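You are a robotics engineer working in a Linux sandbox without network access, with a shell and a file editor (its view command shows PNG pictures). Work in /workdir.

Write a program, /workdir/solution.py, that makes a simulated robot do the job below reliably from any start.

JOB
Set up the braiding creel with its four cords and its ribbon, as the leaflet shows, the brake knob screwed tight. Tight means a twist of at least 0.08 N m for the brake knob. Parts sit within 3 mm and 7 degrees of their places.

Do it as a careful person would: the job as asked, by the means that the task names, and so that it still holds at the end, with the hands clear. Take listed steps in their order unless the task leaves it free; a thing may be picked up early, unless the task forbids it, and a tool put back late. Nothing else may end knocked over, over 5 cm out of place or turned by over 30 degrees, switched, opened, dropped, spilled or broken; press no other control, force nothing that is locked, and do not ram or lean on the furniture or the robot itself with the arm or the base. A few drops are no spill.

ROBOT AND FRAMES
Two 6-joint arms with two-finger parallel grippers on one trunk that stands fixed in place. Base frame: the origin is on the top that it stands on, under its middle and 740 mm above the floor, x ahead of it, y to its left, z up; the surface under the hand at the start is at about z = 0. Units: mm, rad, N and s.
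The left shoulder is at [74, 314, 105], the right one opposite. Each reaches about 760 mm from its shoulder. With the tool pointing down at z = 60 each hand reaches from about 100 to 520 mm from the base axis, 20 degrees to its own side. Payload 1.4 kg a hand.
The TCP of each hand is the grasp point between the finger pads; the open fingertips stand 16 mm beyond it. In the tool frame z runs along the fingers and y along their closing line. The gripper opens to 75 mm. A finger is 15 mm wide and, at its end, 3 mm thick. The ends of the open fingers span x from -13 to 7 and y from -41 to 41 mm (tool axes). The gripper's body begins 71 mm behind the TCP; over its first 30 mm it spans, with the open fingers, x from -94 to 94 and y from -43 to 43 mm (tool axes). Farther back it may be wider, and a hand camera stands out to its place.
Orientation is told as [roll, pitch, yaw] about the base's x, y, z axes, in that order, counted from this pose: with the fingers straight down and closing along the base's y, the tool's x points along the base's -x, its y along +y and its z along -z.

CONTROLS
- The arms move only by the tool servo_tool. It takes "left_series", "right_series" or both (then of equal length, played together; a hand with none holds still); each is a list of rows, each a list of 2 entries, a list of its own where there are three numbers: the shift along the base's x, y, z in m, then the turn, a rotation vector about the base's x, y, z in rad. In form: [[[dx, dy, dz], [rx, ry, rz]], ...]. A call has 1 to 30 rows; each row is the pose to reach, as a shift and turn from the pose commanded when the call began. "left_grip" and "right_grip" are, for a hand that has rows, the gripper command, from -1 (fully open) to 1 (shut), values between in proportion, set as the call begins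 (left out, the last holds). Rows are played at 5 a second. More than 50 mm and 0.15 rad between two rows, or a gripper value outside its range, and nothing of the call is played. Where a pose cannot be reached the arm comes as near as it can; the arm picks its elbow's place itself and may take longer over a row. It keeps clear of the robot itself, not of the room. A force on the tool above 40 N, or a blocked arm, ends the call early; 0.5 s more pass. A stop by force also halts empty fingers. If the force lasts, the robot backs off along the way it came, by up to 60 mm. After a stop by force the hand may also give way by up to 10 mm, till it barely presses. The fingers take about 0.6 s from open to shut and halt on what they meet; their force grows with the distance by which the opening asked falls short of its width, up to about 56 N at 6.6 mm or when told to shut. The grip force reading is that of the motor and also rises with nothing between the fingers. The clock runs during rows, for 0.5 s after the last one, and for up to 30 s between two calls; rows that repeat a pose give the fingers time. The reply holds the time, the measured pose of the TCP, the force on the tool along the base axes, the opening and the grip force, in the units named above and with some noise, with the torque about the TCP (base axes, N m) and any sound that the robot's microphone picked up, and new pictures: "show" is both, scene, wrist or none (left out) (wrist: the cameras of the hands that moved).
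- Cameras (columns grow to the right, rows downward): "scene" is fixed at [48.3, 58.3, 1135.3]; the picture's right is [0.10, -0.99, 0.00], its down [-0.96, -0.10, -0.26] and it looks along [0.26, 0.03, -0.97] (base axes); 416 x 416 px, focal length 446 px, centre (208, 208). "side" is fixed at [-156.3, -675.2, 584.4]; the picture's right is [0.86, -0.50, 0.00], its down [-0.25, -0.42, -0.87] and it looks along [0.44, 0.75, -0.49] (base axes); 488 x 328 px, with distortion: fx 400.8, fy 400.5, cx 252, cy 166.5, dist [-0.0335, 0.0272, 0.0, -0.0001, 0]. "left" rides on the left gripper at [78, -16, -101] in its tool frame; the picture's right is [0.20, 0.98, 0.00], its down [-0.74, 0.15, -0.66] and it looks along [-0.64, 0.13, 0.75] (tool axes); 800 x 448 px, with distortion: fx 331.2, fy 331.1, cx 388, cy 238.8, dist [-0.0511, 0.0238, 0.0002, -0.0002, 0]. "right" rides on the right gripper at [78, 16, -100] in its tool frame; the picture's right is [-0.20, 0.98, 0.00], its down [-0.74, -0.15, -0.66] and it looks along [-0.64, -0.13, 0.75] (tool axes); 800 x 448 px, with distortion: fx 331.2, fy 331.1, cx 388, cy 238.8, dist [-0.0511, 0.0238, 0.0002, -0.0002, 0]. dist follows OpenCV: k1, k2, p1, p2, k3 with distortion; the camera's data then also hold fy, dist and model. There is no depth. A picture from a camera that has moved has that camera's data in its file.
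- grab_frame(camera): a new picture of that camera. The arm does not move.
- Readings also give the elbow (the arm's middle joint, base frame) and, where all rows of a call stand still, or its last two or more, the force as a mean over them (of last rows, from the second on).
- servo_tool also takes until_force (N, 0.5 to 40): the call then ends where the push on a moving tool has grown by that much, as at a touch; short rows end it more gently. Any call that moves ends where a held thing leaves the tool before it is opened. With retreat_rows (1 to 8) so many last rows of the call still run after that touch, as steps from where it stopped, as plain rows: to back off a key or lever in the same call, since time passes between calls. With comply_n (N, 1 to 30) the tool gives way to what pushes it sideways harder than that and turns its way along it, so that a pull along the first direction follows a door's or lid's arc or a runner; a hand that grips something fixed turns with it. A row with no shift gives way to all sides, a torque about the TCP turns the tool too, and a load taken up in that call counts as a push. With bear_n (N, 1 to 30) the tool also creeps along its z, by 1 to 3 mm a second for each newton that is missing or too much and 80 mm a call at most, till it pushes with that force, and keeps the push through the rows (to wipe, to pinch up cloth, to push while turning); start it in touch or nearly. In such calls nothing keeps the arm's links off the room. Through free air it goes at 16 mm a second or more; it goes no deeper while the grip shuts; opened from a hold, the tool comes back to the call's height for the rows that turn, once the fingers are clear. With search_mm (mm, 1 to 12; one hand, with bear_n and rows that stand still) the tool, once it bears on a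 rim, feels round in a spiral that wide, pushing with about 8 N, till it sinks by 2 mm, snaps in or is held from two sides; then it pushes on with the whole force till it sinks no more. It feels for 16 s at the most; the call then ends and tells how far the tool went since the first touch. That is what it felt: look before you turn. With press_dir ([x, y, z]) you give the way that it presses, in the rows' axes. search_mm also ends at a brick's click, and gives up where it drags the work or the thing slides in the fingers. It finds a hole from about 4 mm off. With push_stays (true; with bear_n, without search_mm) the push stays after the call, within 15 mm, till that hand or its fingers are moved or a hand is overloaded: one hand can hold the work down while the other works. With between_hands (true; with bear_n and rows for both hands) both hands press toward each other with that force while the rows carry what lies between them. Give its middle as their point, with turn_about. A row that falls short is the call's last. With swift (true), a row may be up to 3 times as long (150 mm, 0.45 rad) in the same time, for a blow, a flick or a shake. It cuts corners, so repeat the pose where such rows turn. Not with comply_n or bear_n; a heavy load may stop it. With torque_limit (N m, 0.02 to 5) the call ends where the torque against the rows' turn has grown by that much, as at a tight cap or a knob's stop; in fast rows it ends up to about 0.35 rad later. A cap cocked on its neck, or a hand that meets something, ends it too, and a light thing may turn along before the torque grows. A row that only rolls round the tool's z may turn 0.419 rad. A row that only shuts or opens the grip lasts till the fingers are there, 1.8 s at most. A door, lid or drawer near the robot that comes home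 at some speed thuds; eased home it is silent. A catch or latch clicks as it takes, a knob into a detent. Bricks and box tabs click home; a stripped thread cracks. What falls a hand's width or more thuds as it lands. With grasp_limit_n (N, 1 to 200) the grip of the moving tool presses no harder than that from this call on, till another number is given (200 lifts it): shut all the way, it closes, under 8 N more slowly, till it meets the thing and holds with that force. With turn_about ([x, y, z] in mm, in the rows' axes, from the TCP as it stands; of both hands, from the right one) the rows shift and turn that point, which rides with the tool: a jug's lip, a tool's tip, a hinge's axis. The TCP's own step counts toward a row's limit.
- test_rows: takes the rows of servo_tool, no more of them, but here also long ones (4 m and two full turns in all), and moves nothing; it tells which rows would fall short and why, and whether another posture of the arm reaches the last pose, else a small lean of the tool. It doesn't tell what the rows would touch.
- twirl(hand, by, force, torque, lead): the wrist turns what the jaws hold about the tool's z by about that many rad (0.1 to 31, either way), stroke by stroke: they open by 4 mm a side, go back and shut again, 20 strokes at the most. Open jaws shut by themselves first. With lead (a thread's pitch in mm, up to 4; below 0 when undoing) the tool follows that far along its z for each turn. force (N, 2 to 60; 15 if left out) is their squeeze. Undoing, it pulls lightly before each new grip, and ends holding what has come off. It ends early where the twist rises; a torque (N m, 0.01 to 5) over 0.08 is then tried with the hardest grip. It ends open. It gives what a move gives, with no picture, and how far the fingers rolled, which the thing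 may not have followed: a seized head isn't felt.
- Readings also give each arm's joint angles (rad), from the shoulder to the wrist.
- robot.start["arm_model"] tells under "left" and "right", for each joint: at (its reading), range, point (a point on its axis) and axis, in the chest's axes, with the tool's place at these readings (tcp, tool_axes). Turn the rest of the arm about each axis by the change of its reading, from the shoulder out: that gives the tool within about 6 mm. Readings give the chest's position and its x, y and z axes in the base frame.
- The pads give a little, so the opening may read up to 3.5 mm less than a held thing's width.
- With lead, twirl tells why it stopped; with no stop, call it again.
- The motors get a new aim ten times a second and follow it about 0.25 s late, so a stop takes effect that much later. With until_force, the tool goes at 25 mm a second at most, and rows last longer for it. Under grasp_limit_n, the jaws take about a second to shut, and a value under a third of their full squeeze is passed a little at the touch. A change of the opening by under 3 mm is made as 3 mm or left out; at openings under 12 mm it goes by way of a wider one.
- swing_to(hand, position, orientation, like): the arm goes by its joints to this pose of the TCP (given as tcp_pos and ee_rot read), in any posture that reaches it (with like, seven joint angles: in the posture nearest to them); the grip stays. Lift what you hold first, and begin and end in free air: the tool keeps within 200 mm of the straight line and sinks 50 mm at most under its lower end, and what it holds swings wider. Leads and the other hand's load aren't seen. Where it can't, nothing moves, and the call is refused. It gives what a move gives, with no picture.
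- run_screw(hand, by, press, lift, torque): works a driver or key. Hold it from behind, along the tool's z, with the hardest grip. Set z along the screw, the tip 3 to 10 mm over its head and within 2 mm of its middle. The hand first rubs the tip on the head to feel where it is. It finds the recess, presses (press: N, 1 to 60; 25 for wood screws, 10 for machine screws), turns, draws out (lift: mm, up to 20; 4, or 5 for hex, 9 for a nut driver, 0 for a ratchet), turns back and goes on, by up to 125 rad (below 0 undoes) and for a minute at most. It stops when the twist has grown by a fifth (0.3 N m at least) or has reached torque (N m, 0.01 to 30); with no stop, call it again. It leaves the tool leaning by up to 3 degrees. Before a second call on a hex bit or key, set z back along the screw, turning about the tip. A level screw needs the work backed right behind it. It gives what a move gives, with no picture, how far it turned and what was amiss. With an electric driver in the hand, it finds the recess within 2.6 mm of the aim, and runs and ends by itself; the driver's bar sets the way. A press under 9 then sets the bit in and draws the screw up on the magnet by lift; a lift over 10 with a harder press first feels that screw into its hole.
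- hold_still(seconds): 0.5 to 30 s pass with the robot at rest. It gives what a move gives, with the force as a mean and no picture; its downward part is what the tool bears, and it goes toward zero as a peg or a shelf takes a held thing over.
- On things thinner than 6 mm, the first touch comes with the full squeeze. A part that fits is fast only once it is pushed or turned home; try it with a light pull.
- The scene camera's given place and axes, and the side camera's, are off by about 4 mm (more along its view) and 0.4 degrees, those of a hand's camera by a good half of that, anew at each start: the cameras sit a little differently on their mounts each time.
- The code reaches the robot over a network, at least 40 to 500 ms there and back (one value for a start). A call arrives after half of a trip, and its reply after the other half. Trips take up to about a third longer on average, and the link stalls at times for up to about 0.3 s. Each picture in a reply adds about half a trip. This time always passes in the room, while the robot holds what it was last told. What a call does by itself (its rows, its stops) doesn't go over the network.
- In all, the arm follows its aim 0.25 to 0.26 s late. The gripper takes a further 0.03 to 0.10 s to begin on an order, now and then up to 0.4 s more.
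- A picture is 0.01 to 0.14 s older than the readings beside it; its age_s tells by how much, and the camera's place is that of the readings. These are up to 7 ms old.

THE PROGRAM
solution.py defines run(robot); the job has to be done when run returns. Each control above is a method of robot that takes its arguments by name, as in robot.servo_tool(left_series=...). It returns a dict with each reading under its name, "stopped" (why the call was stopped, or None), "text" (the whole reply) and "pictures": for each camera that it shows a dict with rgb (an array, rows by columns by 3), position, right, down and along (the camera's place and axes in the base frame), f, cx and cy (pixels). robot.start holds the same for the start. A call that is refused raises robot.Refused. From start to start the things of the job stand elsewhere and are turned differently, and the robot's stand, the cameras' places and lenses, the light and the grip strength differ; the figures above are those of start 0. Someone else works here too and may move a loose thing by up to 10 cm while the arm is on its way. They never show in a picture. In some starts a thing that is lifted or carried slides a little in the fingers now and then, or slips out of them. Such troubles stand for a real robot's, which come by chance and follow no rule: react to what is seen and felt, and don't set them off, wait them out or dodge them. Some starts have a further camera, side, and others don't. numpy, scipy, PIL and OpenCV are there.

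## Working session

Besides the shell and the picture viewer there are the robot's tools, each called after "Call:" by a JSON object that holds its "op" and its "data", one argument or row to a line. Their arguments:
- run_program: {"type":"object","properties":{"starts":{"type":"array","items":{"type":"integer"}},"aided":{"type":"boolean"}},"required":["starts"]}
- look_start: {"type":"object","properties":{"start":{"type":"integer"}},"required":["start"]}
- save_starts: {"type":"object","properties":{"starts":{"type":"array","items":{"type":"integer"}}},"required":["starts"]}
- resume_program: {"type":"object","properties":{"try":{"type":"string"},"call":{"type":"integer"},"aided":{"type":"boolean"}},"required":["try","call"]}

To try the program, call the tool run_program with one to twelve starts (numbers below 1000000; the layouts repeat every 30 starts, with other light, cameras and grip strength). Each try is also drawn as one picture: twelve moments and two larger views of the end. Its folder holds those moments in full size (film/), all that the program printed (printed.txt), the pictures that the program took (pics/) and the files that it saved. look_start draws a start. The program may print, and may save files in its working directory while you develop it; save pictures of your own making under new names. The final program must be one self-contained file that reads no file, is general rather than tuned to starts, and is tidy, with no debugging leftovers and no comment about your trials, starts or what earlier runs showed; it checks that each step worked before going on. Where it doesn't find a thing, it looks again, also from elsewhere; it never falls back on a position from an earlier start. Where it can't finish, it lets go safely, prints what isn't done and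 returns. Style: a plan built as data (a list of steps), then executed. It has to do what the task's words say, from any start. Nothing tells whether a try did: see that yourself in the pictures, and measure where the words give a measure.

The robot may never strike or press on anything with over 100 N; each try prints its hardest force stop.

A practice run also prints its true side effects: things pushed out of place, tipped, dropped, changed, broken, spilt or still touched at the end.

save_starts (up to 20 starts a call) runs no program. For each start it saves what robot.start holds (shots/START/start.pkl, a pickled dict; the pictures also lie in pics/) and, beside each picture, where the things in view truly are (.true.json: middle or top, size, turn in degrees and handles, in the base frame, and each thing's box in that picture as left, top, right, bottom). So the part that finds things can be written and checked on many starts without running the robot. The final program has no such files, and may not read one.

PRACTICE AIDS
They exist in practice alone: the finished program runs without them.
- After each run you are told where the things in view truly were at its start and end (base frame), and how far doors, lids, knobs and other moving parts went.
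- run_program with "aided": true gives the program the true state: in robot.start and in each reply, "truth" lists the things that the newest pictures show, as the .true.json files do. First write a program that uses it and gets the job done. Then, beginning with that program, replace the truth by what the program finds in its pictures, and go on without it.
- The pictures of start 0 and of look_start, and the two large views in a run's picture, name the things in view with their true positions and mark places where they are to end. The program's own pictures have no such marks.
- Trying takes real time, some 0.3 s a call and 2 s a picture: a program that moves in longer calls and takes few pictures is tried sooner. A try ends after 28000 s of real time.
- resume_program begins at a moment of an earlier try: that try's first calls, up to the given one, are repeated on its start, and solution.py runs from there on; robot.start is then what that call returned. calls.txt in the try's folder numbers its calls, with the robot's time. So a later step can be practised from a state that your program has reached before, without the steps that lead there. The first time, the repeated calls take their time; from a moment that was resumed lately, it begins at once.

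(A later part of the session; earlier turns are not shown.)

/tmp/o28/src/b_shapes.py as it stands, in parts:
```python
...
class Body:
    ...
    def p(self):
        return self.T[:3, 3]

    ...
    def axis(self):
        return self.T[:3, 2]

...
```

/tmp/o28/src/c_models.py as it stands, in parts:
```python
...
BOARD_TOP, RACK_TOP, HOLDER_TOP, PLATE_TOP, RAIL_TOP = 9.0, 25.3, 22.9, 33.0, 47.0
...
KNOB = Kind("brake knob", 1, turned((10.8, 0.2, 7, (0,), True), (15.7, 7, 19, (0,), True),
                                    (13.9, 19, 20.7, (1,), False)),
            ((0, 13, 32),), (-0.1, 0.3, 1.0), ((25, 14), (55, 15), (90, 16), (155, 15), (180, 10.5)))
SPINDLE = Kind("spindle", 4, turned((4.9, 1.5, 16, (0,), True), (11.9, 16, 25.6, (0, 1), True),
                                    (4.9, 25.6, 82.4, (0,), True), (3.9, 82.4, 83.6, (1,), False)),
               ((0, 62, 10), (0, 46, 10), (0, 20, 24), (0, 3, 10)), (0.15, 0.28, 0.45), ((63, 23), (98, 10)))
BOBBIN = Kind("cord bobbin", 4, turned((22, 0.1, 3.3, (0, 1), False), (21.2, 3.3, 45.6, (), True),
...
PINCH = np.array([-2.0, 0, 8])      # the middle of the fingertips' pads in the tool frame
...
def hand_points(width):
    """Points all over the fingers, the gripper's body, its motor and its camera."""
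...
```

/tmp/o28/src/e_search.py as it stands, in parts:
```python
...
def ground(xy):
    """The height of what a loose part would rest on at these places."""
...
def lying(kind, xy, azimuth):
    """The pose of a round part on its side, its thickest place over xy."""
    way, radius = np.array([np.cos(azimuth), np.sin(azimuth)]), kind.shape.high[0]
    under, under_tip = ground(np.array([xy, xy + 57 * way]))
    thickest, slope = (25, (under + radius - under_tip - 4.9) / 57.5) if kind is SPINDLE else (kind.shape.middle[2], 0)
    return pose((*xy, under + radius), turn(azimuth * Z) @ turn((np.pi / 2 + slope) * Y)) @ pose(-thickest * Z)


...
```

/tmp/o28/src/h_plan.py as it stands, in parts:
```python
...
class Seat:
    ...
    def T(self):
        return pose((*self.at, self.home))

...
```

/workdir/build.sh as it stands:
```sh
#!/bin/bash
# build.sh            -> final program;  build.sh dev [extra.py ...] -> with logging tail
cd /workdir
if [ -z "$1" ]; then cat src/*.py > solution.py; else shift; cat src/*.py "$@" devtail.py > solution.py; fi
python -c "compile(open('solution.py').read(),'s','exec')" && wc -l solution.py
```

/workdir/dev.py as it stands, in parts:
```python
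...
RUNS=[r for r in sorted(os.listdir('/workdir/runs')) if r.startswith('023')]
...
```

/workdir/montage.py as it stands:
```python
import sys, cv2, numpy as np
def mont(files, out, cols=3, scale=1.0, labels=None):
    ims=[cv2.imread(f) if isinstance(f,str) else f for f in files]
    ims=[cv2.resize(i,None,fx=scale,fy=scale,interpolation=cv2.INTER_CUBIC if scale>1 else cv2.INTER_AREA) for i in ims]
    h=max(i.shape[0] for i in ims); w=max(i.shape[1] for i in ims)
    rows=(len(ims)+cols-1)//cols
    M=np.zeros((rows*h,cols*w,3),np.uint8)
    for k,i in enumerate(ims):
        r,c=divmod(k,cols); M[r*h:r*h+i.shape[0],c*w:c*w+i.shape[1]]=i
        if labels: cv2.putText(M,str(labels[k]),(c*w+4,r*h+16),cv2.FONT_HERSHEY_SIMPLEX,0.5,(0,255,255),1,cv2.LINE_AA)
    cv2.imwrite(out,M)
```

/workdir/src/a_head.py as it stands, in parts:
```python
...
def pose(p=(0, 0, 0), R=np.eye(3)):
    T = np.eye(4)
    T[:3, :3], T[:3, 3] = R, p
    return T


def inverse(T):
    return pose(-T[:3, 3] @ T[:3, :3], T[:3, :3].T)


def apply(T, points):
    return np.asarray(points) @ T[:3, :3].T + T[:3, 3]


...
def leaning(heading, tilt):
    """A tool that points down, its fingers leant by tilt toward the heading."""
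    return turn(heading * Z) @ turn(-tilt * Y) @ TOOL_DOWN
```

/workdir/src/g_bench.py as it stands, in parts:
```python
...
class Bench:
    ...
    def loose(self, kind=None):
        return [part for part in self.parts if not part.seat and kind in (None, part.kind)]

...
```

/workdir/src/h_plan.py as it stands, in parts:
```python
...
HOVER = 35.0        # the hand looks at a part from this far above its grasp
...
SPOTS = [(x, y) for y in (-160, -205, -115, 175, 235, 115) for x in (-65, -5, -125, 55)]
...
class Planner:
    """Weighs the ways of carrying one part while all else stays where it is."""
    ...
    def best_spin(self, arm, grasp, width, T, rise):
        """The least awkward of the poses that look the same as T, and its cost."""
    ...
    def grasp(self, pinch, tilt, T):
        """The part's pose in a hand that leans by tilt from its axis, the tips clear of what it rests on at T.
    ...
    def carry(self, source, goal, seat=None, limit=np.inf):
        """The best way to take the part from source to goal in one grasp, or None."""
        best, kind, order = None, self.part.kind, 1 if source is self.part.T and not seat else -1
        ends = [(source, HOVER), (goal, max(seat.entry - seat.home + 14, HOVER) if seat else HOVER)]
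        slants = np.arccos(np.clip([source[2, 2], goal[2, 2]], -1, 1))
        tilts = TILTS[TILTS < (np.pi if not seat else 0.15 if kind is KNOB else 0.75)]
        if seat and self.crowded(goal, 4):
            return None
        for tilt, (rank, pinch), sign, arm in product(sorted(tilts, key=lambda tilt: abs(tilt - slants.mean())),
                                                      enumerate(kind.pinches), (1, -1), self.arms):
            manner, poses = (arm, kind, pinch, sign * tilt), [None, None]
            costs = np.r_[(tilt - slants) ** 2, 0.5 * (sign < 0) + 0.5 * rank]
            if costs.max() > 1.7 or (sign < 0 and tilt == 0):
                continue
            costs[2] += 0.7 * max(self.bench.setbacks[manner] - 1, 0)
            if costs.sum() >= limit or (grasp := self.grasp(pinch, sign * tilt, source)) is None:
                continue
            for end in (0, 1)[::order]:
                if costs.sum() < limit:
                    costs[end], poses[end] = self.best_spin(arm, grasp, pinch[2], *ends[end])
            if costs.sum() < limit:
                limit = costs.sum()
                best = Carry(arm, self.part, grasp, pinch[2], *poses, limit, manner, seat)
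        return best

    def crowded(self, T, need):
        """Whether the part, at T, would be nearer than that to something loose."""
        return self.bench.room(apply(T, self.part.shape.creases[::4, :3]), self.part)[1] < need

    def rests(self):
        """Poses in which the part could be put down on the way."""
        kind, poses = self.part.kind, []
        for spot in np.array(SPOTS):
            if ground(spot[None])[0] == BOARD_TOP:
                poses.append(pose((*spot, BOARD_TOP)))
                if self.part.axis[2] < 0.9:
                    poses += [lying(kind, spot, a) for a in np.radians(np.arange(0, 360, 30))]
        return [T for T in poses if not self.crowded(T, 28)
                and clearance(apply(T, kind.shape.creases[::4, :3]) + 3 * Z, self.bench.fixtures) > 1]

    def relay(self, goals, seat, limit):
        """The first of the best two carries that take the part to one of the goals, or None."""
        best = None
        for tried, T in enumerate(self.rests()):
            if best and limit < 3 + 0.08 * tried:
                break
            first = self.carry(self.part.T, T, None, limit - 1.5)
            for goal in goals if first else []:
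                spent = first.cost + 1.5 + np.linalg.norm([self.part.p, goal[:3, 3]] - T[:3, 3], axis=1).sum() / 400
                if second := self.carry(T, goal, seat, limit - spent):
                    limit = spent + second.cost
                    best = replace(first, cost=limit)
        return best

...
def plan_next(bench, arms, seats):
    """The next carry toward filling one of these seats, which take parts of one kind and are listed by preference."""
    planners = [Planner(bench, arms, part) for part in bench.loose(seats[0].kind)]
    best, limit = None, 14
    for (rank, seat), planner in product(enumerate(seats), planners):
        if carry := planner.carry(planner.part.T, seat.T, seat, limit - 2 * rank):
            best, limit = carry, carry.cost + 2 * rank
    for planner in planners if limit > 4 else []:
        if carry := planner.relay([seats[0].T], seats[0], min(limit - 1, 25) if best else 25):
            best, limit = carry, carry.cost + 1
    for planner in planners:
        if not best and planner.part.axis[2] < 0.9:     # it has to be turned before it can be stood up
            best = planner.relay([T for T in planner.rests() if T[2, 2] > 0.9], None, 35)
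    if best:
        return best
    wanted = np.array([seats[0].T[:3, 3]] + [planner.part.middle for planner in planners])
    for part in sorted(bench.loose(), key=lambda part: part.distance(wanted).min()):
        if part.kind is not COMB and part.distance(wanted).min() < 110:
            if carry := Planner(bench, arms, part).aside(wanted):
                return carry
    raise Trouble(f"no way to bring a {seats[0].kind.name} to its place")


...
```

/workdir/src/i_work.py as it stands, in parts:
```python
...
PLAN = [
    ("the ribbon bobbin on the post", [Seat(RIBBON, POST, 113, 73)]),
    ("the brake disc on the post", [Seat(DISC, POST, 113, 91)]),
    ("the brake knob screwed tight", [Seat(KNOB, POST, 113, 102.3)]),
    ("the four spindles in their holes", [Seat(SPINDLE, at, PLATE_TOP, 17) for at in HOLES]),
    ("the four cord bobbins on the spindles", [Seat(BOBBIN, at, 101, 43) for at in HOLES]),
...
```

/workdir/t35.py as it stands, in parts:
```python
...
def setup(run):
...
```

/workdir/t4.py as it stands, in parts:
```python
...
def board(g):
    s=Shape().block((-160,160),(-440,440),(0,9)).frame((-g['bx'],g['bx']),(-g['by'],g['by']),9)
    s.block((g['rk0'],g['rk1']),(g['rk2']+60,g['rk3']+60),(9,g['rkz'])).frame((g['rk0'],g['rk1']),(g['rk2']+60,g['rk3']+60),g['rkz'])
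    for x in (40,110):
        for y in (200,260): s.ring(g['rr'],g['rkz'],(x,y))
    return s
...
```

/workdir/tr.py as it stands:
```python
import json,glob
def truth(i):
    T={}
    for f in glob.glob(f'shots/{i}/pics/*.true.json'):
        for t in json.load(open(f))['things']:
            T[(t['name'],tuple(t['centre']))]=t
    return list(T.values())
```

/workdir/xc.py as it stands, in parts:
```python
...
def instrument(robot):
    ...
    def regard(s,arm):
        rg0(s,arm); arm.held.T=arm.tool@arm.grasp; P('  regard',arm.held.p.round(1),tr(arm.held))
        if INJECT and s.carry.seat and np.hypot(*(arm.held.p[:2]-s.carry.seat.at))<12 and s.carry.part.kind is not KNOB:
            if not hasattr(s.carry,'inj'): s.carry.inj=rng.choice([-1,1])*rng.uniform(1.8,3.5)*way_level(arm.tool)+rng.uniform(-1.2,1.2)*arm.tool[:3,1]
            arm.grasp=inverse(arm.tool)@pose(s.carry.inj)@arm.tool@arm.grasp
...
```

```bash
cd /workdir; ls runs | tail -40; cat dev.py; cat last.sh
```

```text
015_start0
016_start0
017_start0
018_start0
019_start0
020_start0
020_start12
021_start0
021_start12
022_start33
022_start34
023_start37
023_start39
023_start43
023_start44
023_start45
023_start47
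023_start50
023_start52
023_start54
023_start63
024_start0
025_start31
025_start32
026_start31
027_start31
028_start35
028_start37
028_start39
028_start43
028_start47
028_start52
029_start0
029_start32
030_start67
030_start69
030_start73
030_start80
030_start82
030_start93
import glob,pickle,json,os
for _f in sorted(glob.glob('/workdir/src/*.py')): exec(compile(open(_f).read(),_f,'exec'))
np.set_printoptions(precision=3,suppress=True,linewidth=170)
from montage import mont
from xlib import rot_of,Kin,J
from tr import truth
def loadlog(run): return pickle.load(open(f'/workdir/runs/{run}/log.pkl','rb'))
def draw(view,bodies,others=(),k=1,box=None,rgb=None,gamma=1.0):
    im=np.clip(view.rgb if rgb is None else rgb,0,255); im=(255*(im/255)**gamma).astype(np.uint8)[...,::-1]
    x0,y0,x1,y1=[int(v) for v in box] if box is not None else (0,0,*view.size)
    x0=max(x0,0);y0=max(y0,0)
    im=cv2.resize(np.ascontiguousarray(im[y0:y1,x0:x1]),None,fx=k,fy=k,interpolation=cv2.INTER_CUBIC)
    for i,b in enumerate(bodies):
        _,uv,_=view.outline(b,others)
        for u in (uv-[x0,y0]+.5)*k-.5: cv2.circle(im,tuple((u*16).round().astype(int)),12 if k>1.5 else 6,[(0,255,0),(255,0,255),(0,255,255),(255,255,0)][i%4],-1,cv2.LINE_AA,4)
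    return im
KN={k.name:k for k in list(globals().values()) if isinstance(k,Kind)}
def looks(*runs):
    out=[]
    for run in runs:
        for d in pickle.load(open(f'/workdir/v/looks_{run}.pkl','rb')):
            rgb=cv2.imread(d['file'])[...,::-1]; v=View({**d['pic'],'rgb':rgb}); v.raw=rgb; v.T=d['T']; v.d=d
            v.riders=[(hand_shape(round(d['width'])),inverse(d['mount']))]
            v.parts=[]
            for name,T,t,held in d['parts']:
                p=Part(KN[name],T); p.t=t; p.held=held; v.parts.append(p)
            yield v
HT={'spindle':84,'comb':54,'cord bobbin':50,'ribbon bobbin':18,'brake disc':11,'brake knob':21}
TK={'creel spindle':SPINDLE,'guide comb':COMB,'cord bobbin':BOBBIN,'ribbon bobbin':RIBBON,'brake disc':DISC,'brake knob':KNOB}
RUNS=[r for r in sorted(os.listdir('/workdir/runs')) if r.startswith('023')]
def true_parts(run):
    L=loadlog(run); T={}
    for l in L:
        for t in (l[2].get('truth') or []) if isinstance(l[2],dict) else []: T[t['name'],tuple(t['centre'])]=t
    t=[t for t in T.values() if t['name']=='creel base'][0]; S=inverse(pose([*t['centre'][:2],0],turn(np.radians(t['yaw'])*Z))); out=[]
    for t in T.values():
        if t['name'] in TK:
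            k=TK[t['name']]; p=Part(k,S@pose(t['centre'],turn(np.radians(t['yaw'])*Z))@pose(-HT[k.name]/2*Z)); p.t=t; p.c=apply(S,t['centre']); out.append(p)
    return out
#!/bin/bash
cat $(ls -d /workdir/runs/${1}*|tail -1)/dev.txt | sed 's/np.float64//g; s/  */ /g'
```

```bash
cd /workdir && for r in runs/02[4-9]* runs/03*; do echo "## $r"; grep -h "^=====.*spindle" $r/dev.txt 2>/dev/null | grep -v " t0 \| t8 \| t-8 \| t16 \| t-16 " | cut -c1-170; done 2>/dev/null | head -120
```

```text
## runs/024_start0
## runs/025_start31
## runs/025_start32
## runs/026_start31
## runs/027_start31
## runs/028_start35
===== #291 spindle L t24 p10 r1/-2 c0.4 [176 186   0]>[-112  -12   17] seat 1s
## runs/028_start37
===== #435 spindle L t-98 p10 r-106/1 c8.6 [ 54 239  24]>[-113 -181   24] 13s
===== #450 spindle L t-60 p10 r3/-47 c3.9 [-113 -184   24]>[-112  -12   17] seat 3s
## runs/028_start39
===== #225 spindle L t24 p10 r-2/-20 c0.4 [ 67 288   9]>[112 -12  17] seat 2s
===== #297 spindle L t-68 p10 r103/-50 c4.3 [109 118  13]>[-112  -12   17] seat 4s
## runs/028_start43
===== #247 spindle L t24 p10 r0/-20 c0.4 [ 90 308   9]>[112 -12  17] seat 2s
===== #293 spindle R t32 p10 r-2/-1 c0.7 [ 136 -144    9]>[-66  40  17] seat 3s
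===== TROUBLE #318 no spindle is to be seen
===== #361 spindle L t122 p10 r-34/31 c11.4 [121  97  27]>[-146 -148   24] 11s
===== TROUBLE #370 the spindle is not where it was
===== #412 spindle L t122 p10 r-34/31 c11.4 [121  97  26]>[-146 -148   24] 12s
===== TROUBLE #422 the spindle is not where it was
===== #464 spindle L t122 p10 r-36/31 c11.4 [123  99  27]>[-146 -148   24] 11s
===== TROUBLE #473 the spindle is not where it was
===== #515 spindle L t122 p10 r-36/31 c11.4 [123  99  27]>[-146 -148   24] 9s
===== TROUBLE #523 the spindle is not where it was
## runs/028_start47
## runs/028_start52
===== #595 spindle L t110 p10 r-6/-105 c10.6 [148 191  15]>[ -44 -148   24] 10s
===== TROUBLE #606 the spindle is not where it was
===== #648 spindle L t110 p10 r-5/-104 c10.7 [148 193  15]>[ -44 -148   24] 9s
===== TROUBLE #656 the spindle is not where it was
## runs/029_start0
## runs/029_start32
## runs/030_start67
===== #307 spindle L t-98 p10 r-106/-7 c8.8 [ 54 238  24]>[ -53 -181   24] 11s
===== #323 spindle L t-68 p10 r-6/-52 c4.1 [ -54 -181   24]>[-112  -12   17] seat 6s
===== TROUBLE #401 the spindle does not go in
## runs/030_start69
## runs/030_start73
===== #357 spindle L t24 p10 r4/-20 c0.4 [ 49 363   9]>[112 -12  17] seat 3s
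===== #407 spindle R t32 p10 r-4/0 c0.8 [ 136 -144    9]>[-66  40  17] seat 3s
===== TROUBLE #435 no spindle is to be seen
===== #478 spindle L t110 p10 r-33/-105 c11.9 [121  97  26]>[ -44 -103   24] 11s
===== #493 spindle L t-68 p10 r90/-51 c5.1 [ -44 -102   24]>[-112  -12   17] seat 14s
## runs/030_start80
===== #408 spindle L t110 p10 r10/-98 c12.7 [149 156  15]>[ -44 -103   24] 11s
===== #424 spindle L t-68 p10 r98/-51 c4.9 [ -42 -107   24]>[-112  -12   17] seat 11s
===== TROUBLE #503 the spindle does not go in
===== TROUBLE #510 the spindle did not stay where it was put
## runs/030_start82
===== #323 spindle L t110 p10 r-5/-105 c10.6 [147 191  15]>[ -44 -148   24] 9s
===== #340 spindle L t-68 p10 r91/-53 c4.9 [ -42 -149   24]>[-112  -12   17] seat 13s
## runs/030_start93
===== #277 spindle R t24 p10 r4/-3 c0.4 [  76 -120    9]>[-66  40  17] seat 2s
===== #319 spindle L t110 p10 r-12/-100 c11.6 [187 326  15]>[ -44 -103   24] 9s
===== TROUBLE #342 the spindle did not stay where it was put
===== #379 spindle L t-68 p10 r92/-64 c5.0 [ -39 -114   24]>[-112  -12   17] seat 15s
```

```bash
cd /workdir && python - <<'E'
import re
s=open('src/h_plan.py').read()
s=s.replace("0.15 if kind is KNOB else 0.75)]","0.15 if kind is KNOB else 0.6 if kind is SPINDLE else 0.75)]")
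s=s.replace("""        if not best and planner.part.axis[2] < 0.9:     # it has to be turned before it can be stood up
            best = planner.relay([T for T in planner.rests() if T[2, 2] > 0.9], None, 35)
""","""        if limit > 10 and planner.part.axis[2] < 0.9:       # it may be better turned before it is stood up
            if carry := planner.relay([T for T in planner.rests() if T[2, 2] > 0.9], None, limit - 4 if best else 35):
                best, limit = carry, carry.cost + 4
""")
open('src/h_plan.py','w').write(s)
x=open('xc.py').read()
x=x.replace("s.carry.seat.at","s.carry.seat.T[:2,3]")
open('xc.py','w').write(x)
E
(timeout 560 python t35.py 0 5 s > v/p1.txt 2>&1 &); timeout 560 python t35.py 5 10 s > v/p2.txt 2>&1; sleep 15; cat v/p1.txt v/p2.txt
```

```text
    spindle [ 51. 280.  19.] 97 93.0 True
    leaflet [179. -60.   0.] -90.0
37 | spL t16 p10 r-2/6 c0.2 | spL t8 p10 r-6/1 c0.0 | spL t16 p10 r-6/-5 c0.2 | spL t-78 p24 r-110/-9 c8.3>[ -53 -136] az119 (109s) | spL t-42 p10 r-12/-79 c4.9>[  -5 -160] az0 (5s) | spL t8 p10 r2/-3 c0.0 118s
    spindle [112.  81.  33.] 61 -90.0 False
    leaflet [184. -52.   0.] -90.0
39 | spL t16 p10 r-1/-6 c0.2 | spL t16 p10 r-3/5 c0.2 | spL t16 p10 r7/-2 c0.2 | spL t-60 p10 r100/-87 c7.8>[  55 -160] az0 (9s) | spR t16 p10 r4/2 c0.2 13s
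    cord bobbin [171. 287.  32.] 23 -4.0 True
    spindle [149.  68.  17.] 100 -47.0 True
    leaflet [178. -52.   0.] -90.0
43 | spL t24 p10 r-2/-20 c0.4 | spL t16 p10 r2/6 c0.2 | spR t32 p10 r0/-1 c0.8 | spL t110 p10 r-34/-100 c11.4>[ -44 -148] az-149 (64s) | spL t-68 p10 r92/-11 c6.7>[ -53 -136] az119 (117s) | spL t-42 p10 r-12/-84 c5.2>[  -5 -160] az0 (6s) | spL t16 p10 r2/-3 c0.2 197s
    spindle [-41. 107.  19.] 97 -165.0 True
    leaflet [ 191. -101.    0.] -90.0
44 | spL t8 p10 r-3/7 c0.0 | spL t8 p10 r-2/1 c0.0 | spL t8 p10 r-2/-2 c0.2 | boL t0 p44 r-28/0 c0.1>[ -65 -160] az0 | spL t-78 p24 r20/-11 c8.5>[   7 -136] az119 (79s) | spL t-52 p10 r-16/-72 c6.8>[  55 -205] az0 (8s) | spL t16 p10 r4/35 c0.3 93s
    spindle [82. 81. 32.] 62 -86.0 True
    leaflet [193. -87.   0.] -89.0
45 | spL t24 p10 r0/-22 c0.4 | spL t16 p10 r1/4 c0.2 | spL t16 p10 r-1/-3 c0.2 | spL t-60 p10 r105/-91 c8.9>[  55 -160] az0 (10s) | spR t16 p10 r3/0 c0.2 19s
    brake knob [  58. -512.   14.] 28 -89.0 True
    leaflet [178.  -8.   0.] -91.0
47 | spL t16 p10 r1/5 c0.2 | spL t8 p10 r-2/0 c0.1 | spL t16 p10 r2/7 c0.2 | spL t16 p10 r6/-6 c0.2 6s
    spindle [190. 160.  10.] 97 6.0 True
    leaflet [179. -60.   0.] -90.0
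50 | spL t16 p10 r3/-2 c0.2 | spL t8 p10 r6/-6 c0.0 | spL t16 p10 r5/6 c0.2 | spL t110 p10 r10/-98 c15.3>[ -44 -103] az-149 (60s) | spL t-78 p10 r91/-4 c6.5>[ -53 -136] az119 (102s) | spL t-42 p10 r-5/-94 c5.4>[  -5 -160] az0 (6s) | spR t16 p10 r-3/7 c0.2 172s
    cord bobbin [182. 300.  29.] 14 0.0 False
    spindle [189. 192.  10.] 98 0.0 False
    leaflet [186. -49.   0.] -90.0
52 | spL t16 p10 r-2/3 c0.2 | spL t8 p10 r-4/-2 c0.1 | spL t16 p10 r4/3 c0.2 | spL t110 p10 r-7/-106 c11.0>[ -44 -148] az-149 (63s) | spL t-78 p10 r82/-16 c6.2>[ -53 -136] az119 (111s) | spL t-42 p10 r-19/-78 c4.8>[ -65 -160] az0 | spL t8 p10 r2/2 c0.0 184s
```

```bash
cd /workdir && cat t43.py; cat > t44.py <<'E'
from t35 import *
run=RUNS[0]
w,B,P=setup(run)
for _,(x,) in PLAN[:3]: p=B.loose(x.kind)[0]; p.T,p.seat=x.T,x
sp=[p for p in P if p.kind is SPINDLE and p.axis[2]<0.5][0]
B.parts=[p for p in P if p.seat]+[sp]
pl=Planner(B,w.arms,sp)
res=[]
for arm in w.arms[:1]:
  for pinch in SPINDLE.pinches[:2]:
    for t in (-52,-60,-68):
        T0=lying(SPINDLE,np.array([-65,-160]),0)
        g=pl.grasp(pinch,np.radians(t),T0)
        if g is None: print('no grasp',pinch,t); continue
        print('pinch',pinch,t,'back',(g[:3,3]-(pose(PINCH)@inverse(pose((0,0,pinch[1]),leaning(0,np.radians(t)))))[:3,3]).round(1))
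        ups=sorted((round(pl.best_spin(arm,g,10,pose((*s,9)),HOVER)[0],1),s) for s in SPOTS)
        print('  up',ups[:7])
        ly=[]
        for s in SPOTS:
            for a in range(0,360,30):
                T=lying(SPINDLE,np.array(s),np.radians(a))
                if T[2,2]<0 and ground(np.array([s]))[0]==9:
                    c,spun=pl.best_spin(arm,g,10,T,HOVER)
                    if c<np.inf: ly.append((round(c,1),s,a,round((spun@inverse(g))[2,1],2)))
        print('  ly',sorted(ly)[:8])
E
timeout 560 python t44.py | sed 's/np.float64//g'
```

```text
from t35 import *
w,B,P=setup('023_start52')
for _,(x,) in PLAN[:3]: p=B.loose(x.kind)[0]; p.T,p.seat=x.T,x
sp=[p for p in P if p.kind is SPINDLE]; L=[p for p in sp if not p.flat][0]
for p,x in zip([p for p in sp if p.flat],PLAN[3][1]): p.T,p.seat=x.T,x
pl=Planner(B,w.arms,L); R=pl.rests(); up=[T for T in R if T[2,2]>.9]; print(len(R),[T[:2,3].round().tolist() for T in up])
def detail(arm,tool,width=10,rise=35):
    q=arm.solve(tool); pts=apply(tool,hand_points(opening(width))); fast,loose=B.room(pts,L); tips=B.room(pts[np.abs(pts-tool[:3,3]).max(axis=1)>40],L)[0]
    return 'q%s fast%.0f tips%.0f loose%.0f gaze%.2f lee%.2f y%.2f'%(np.degrees(q).round().astype(int),fast,tips,loose,(tool@arm.mount)[2,2],arm.leeway(q),tool[2,1])
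for pinch in [(0,62,10),(0,72,10)]:
 for t in (-52,-60,-68,60,68):
  for arm in w.arms:
    g=pl.grasp(pinch,np.radians(t),R[1])
    if g is None: print(pinch,t,'no grasp'); break
    a=min((pl.best_spin(arm,g,10,T,35) for T in up),key=lambda o:o[0]); b=min((pl.best_spin(arm,g,10,T,35) for T in R[::1] if T[2,2]<.9 and T[1,3]<-100),key=lambda o:o[0])
    print(pinch[1],t,arm.side[0],'place %.1f'%a[0],*(() if a[1] is None else (a[1][:2,3].round(),detail(arm,a[1]@inverse(g)))),'|| pick %.1f'%b[0],*(() if b[1] is None else (b[1][:2,3].round(),detail(arm,b[1]@inverse(g)))))
    spindle [ 51. 280.  19.] 97 93.0 True
    leaflet [179. -60.   0.] -90.0
pinch (0, 62, 10) -52 back [0.  0.  4.5]
  up [((1.6), (-125, 235)), ((1.7), (-65, 115)), ((1.7), (-65, 175)), ((1.7), (-65, 235)), ((1.7), (-5, 235)), ((1.8), (-5, 115)), ((1.9), (-65, -205))]
  ly []
pinch (0, 62, 10) -60 back [0.  0.  4.5]
  up [((2.0), (-125, 235)), ((2.1), (-65, 115)), ((2.1), (-65, 175)), ((2.1), (-65, 235)), ((2.3), (-5, 115)), ((2.3), (-5, 175)), ((2.3), (55, 235))]
  ly []
pinch (0, 62, 10) -68 back [0.  0.  4.5]
  up [((2.9), (-125, 235)), ((6.7), (-65, 235)), ((6.9), (-65, 115)), ((6.9), (-65, 175)), ((6.9), (-5, 175)), ((7.0), (-125, 115)), ((7.1), (-5, 235))]
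  ly [((0.9), (-125, -205), 120, (0.0)), ((0.9), (-125, -160), 120, (0.0)), ((0.9), (-65, -205), 120, (0.0)), ((0.9), (-65, -160), 120, (0.0)), ((0.9), (-5, -160), 120, (0.0)), ((0.9), (-5, -160), 150, (0.0)), ((0.9), (-5, 115), 180, (0.0)), ((0.9), (-5, 175), 180, (0.0))]
pinch (0, 46, 10) -52 back [0.  0.  4.5]
  up [((1.5), (-125, 115)), ((1.5), (-125, 175)), ((1.5), (-125, 235)), ((1.6), (-5, 175)), ((1.7), (-65, 115)), ((1.7), (-65, 175)), ((1.7), (-65, 235))]
  ly [((3.6), (-125, -205), 120, (0.0)), ((3.6), (-125, -160), 120, (0.0)), ((3.8), (-65, -160), 150, (0.0)), ((3.8), (-65, -115), 150, (0.0)), ((3.9), (-65, -205), 150, (0.0)), ((4.2), (-65, 235), 180, (0.0)), ((4.2), (-5, 175), 180, (0.0)), ((4.3), (-65, 115), 210, (0.0))]
pinch (0, 46, 10) -60 back [0.  0.  4.5]
  up [((2.2), (-125, 235)), ((4.0), (-125, 175)), ((6.3), (-125, 115)), ((7.4), (-65, 115)), ((7.4), (-65, 175)), ((7.5), (-65, 235)), ((7.5), (-5, 235))]
  ly [((1.3), (-125, -205), 120, (0.0)), ((1.3), (-125, -160), 120, (0.0)), ((1.3), (-5, 115), 180, (0.0)), ((1.3), (-5, 175), 180, (0.0)), ((1.3), (-5, 235), 210, (0.0)), ((1.4), (-65, -160), 150, (0.0)), ((1.4), (-65, -115), 150, (0.0)), ((1.4), (-5, -205), 150, (0.0))]
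pinch (0, 46, 10) -68 back [0.  0.  3.5]
  up [(inf, (-125, -205)), (inf, (-125, -160)), (inf, (-125, -115)), (inf, (-125, 115)), (inf, (-125, 175)), (inf, (-125, 235)), (inf, (-65, -205))]
  ly [((0.5), (-125, -205), 120, (0.0)), ((0.5), (-125, -160), 120, (0.0)), ((0.5), (-125, -115), 120, (0.0)), ((0.5), (-65, -205), 120, (0.0)), ((0.5), (-65, -160), 120, (0.0)), ((0.5), (-5, 115), 180, (0.0)), ((0.5), (-5, 175), 180, (0.0)), ((0.5), (-5, 235), 210, (0.0))]
```

```bash
cd /workdir && cat > t44.py <<'E'
from t35 import *
run=RUNS[0]
w,B,P=setup(run)
for _,(x,) in PLAN[:3]: p=B.loose(x.kind)[0]; p.T,p.seat=x.T,x
sp=[p for p in P if p.kind is SPINDLE and p.axis[2]<0.5][0]
B.parts=[p for p in P if p.seat]+[sp]
pl=Planner(B,w.arms,sp)
arm=w.arms[0]
for z in (46,50,54,58):
    pinch=(0,z,10)
    for t in (-54,-57,-60,-63):
        T0=lying(SPINDLE,np.array([-65,-160]),0)
        g=pl.grasp(pinch,np.radians(t),T0)
        if g is None: print('no grasp',pinch,t); continue
        ups=sorted(round(pl.best_spin(arm,g,10,pose((*s,9)),HOVER)[0],1) for s in SPOTS)
        c,spun=pl.best_spin(arm,g,10,lying(SPINDLE,np.array([-65,-160]),np.radians(120)),HOVER)
        tool=spun@inverse(g) if spun is not None else None
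        pts=None if tool is None else apply(tool,hand_points(26))
        print(z,t,'up',ups[:7],'pick %.1f'%c,'' if tool is None else 'tips %.1f body %.1f'%(pts[:12,2].min()-9,pts[np.abs(pts-tool[:3,3]).max(axis=1)>40,2].min()-9))
E
timeout 560 python t44.py | sed 's/np.float64//g'
```

```text
    spindle [ 51. 280.  19.] 97 93.0 True
    leaflet [179. -60.   0.] -90.0
46 -54 up [(1.6), (1.6), (1.6), (1.8), (1.8), (1.8), (1.8)] pick inf 
46 -57 up [(1.8), (3.0), (3.0), (3.2), (3.2), (3.2), (3.3)] pick inf 
46 -60 up [(2.2), (4.0), (6.3), (7.4), (7.4), (7.5), (7.5)] pick 6.1 tips 1.9 body 27.1
46 -63 up [(4.8), (5.6), (8.2), inf, inf, inf, inf] pick 1.5 tips 1.8 body 34.2
50 -54 up [(1.6), (1.6), (1.7), (1.8), (1.8), (1.8), (1.8)] pick inf 
50 -57 up [(1.8), (1.9), (1.9), (2.0), (2.0), (2.1), (2.1)] pick inf 
50 -60 up [(2.0), (4.1), (4.1), (4.2), (4.2), (4.3), (4.4)] pick 6.6 tips 1.5 body 26.6
50 -63 up [(2.8), (5.4), (8.0), (9.6), (9.6), (9.7), (9.8)] pick 1.5 tips 1.8 body 34.1
54 -54 up [(1.7), (1.7), (1.7), (1.8), (1.8), (1.8), (1.8)] pick inf 
54 -57 up [(1.8), (1.8), (1.9), (1.9), (1.9), (2.0), (2.0)] pick inf 
54 -60 up [(2.0), (2.4), (2.5), (2.5), (2.5), (2.6), (2.8)] pick 7.3 tips 1.0 body 26.1
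54 -63 up [(2.1), (5.4), (5.5), (5.5), (5.5), (5.6), (5.8)] pick 1.8 tips 1.3 body 33.6
58 -54 up [(1.7), (1.8), (1.8), (1.8), (1.8), (1.9), (1.9)] pick inf 
58 -57 up [(1.8), (1.9), (1.9), (2.0), (2.0), (2.0), (2.1)] pick inf 
58 -60 up [(2.0), (2.0), (2.0), (2.1), (2.2), (2.3), (2.3)] pick inf 
58 -63 up [(2.2), (3.2), (3.2), (3.3), (3.3), (3.5), (3.5)] pick 2.2 tips 0.8 body 33.1
```

```bash
cd /workdir && python - <<'E'
s=open('src/h_plan.py').read()
old=s[s.index("    def rests(self):"):s.index("    def relay(self")]
new='''    def rests(self):
        """Poses in which the part could be put down flat on the board."""
        kind, poses = self.part.kind, []
        for spot in np.array(SPOTS):
            poses.append(pose((*spot, BOARD_TOP)))
            if self.part.axis[2] < 0.9:
                poses += [lying(kind, spot, a) for a in np.radians(np.arange(0, 360, 30))]
        around = np.vstack([kind.shape.creases[::6, :3] + 4 * way for way in (X, Y, Z, -X, -Y, -Z)])
        return [T for T in poses if (ground(apply(T, around)[:, :2]) == BOARD_TOP).all() and not self.crowded(T, 28)]

'''
s=s.replace(old,new)
open('src/h_plan.py','w').write(s)
s=open('src/c_models.py').read()
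s=s.replace("((0, 62, 10), (0, 46, 10), (0, 20, 24), (0, 3, 10))","((0, 62, 10), (0, 53, 10), (0, 20, 24), (0, 3, 10))")
open('src/c_models.py','w').write(s)
E
(timeout 570 python t35.py 0 5 s > v/p1.txt 2>&1 &); timeout 570 python t35.py 5 10 s > v/p2.txt 2>&1; sleep 5; cat v/p1.txt v/p2.txt | grep -v leaflet
```

```text
    spindle [ 51. 280.  19.] 97 93.0 True
37 | spL t16 p10 r-2/6 c0.2 | spL t8 p10 r-6/1 c0.0 | spL t16 p10 r-6/-5 c0.2 | spL t-98 p10 r-106/23 c10.5>[ -44 -172] az150 (54s) | spL t-60 p10 r27/-67 c8.3>[  -5 -160] az0 (8s) | spL t8 p10 r2/-3 c0.0 65s
    spindle [112.  81.  33.] 61 -90.0 False
39 | spL t16 p10 r-1/-6 c0.2 | spL t16 p10 r-3/5 c0.2 | spL t16 p10 r7/-2 c0.2 | spL t-60 p10 r100/-87 c7.8>[  55 -160] az0 (9s) | spR t16 p10 r4/2 c0.2 14s
    cord bobbin [171. 287.  32.] 23 -4.0 True
    spindle [149.  68.  17.] 100 -47.0 True
43 | spL t24 p10 r-2/-20 c0.4 | spL t16 p10 r2/6 c0.2 | spR t32 p10 r0/-1 c0.8 | spL t110 p10 r-34/-104 c10.6>[ -44 -103] az-149 (49s) | spL t-60 p10 r94/-104 c9.4>[  -5 -160] az0 (60s) | spL t16 p10 r2/-3 c0.2 120s
    spindle [-41. 107.  19.] 97 -165.0 True
44 | spL t8 p10 r-3/7 c0.0 | spL t8 p10 r-2/1 c0.0 | spL t8 p10 r-2/-2 c0.2 | boL t0 p44 r-28/0 c0.1>[ -65 -160] az0 | spL t-110 p10 r16/69 c12.2>[  76 -148] az-149 (37s) | spL t-60 p10 r90/-66 c10.9>[  55 -205] az0 (43s) | spL t16 p10 r4/35 c0.3 85s
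    spindle [82. 81. 32.] 62 -86.0 True
45 | spL t24 p10 r0/-22 c0.4 | spL t16 p10 r1/4 c0.2 | spL t16 p10 r-1/-3 c0.2 | spL t-60 p10 r104/-78 c8.8>[  -5 -160] az0 (10s) | spR t16 p10 r7/0 c0.2 19s
    brake knob [  58. -512.   14.] 28 -89.0 True
47 | spL t16 p10 r1/5 c0.2 | spL t8 p10 r-2/0 c0.1 | spL t16 p10 r2/7 c0.2 | spL t16 p10 r6/-6 c0.2 7s
    spindle [190. 160.  10.] 97 6.0 True
50 | spL t16 p10 r3/-2 c0.2 | spL t8 p10 r6/-6 c0.0 | spL t16 p10 r5/6 c0.2 | spL t110 p10 r10/-98 c13.9>[ -44 -103] az-149 (47s) | spL t-60 p10 r104/-104 c9.9>[  55 -160] az0 (53s) | spL t16 p10 r2/6 c0.2 104s
    cord bobbin [182. 300.  29.] 14 0.0 False
    spindle [189. 192.  10.] 98 0.0 False
52 | spL t16 p10 r-2/3 c0.2 | spL t8 p10 r-4/-2 c0.1 | spL t16 p10 r4/3 c0.2 | spL t110 p10 r-7/-106 c11.0>[ -44 -148] az-149 (49s) | spL t-60 p10 r93/-80 c9.1>[  -5 -160] az0 (57s) | spL t16 p10 r-3/3 c0.2 111s
    cord bobbin [177. 231.  30.] 16 0.0 True
    spindle [186. 155.  15.] 104 0.0 False
54 | spL t16 p10 r6/5 c0.2 | spL t16 p10 r-6/0 c0.2 | spL t16 p10 r7/-6 c0.2 | spL t110 p10 r-2/-111 c10.6>[-125  200] az-90 (53s) | spL t-68 p10 r109/34 c7.6>[-125  235] az0 (11s) | spL t0 p10 r-2/-4 c0.0 69s
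    spindle [230. 327.  10.] 97 -2.0 True
63 | spL t16 p10 r6/-3 c0.2 | spL t16 p10 r-6/-6 c0.2 | spR t24 p10 r-7/0 c0.4 | spL t110 p10 r-16/-100 c13.1>[ -44 -103] az-149 (51s) | spL t-60 p10 r100/-95 c9.6>[  -5 -160] az0 (61s) | spL t16 p10 r5/3 c0.2 121s
```

```bash
cd /workdir && ./build.sh dev xc.py && tar czf bak/src_031.tgz src xc.py
```

```text
1886 solution.py
```

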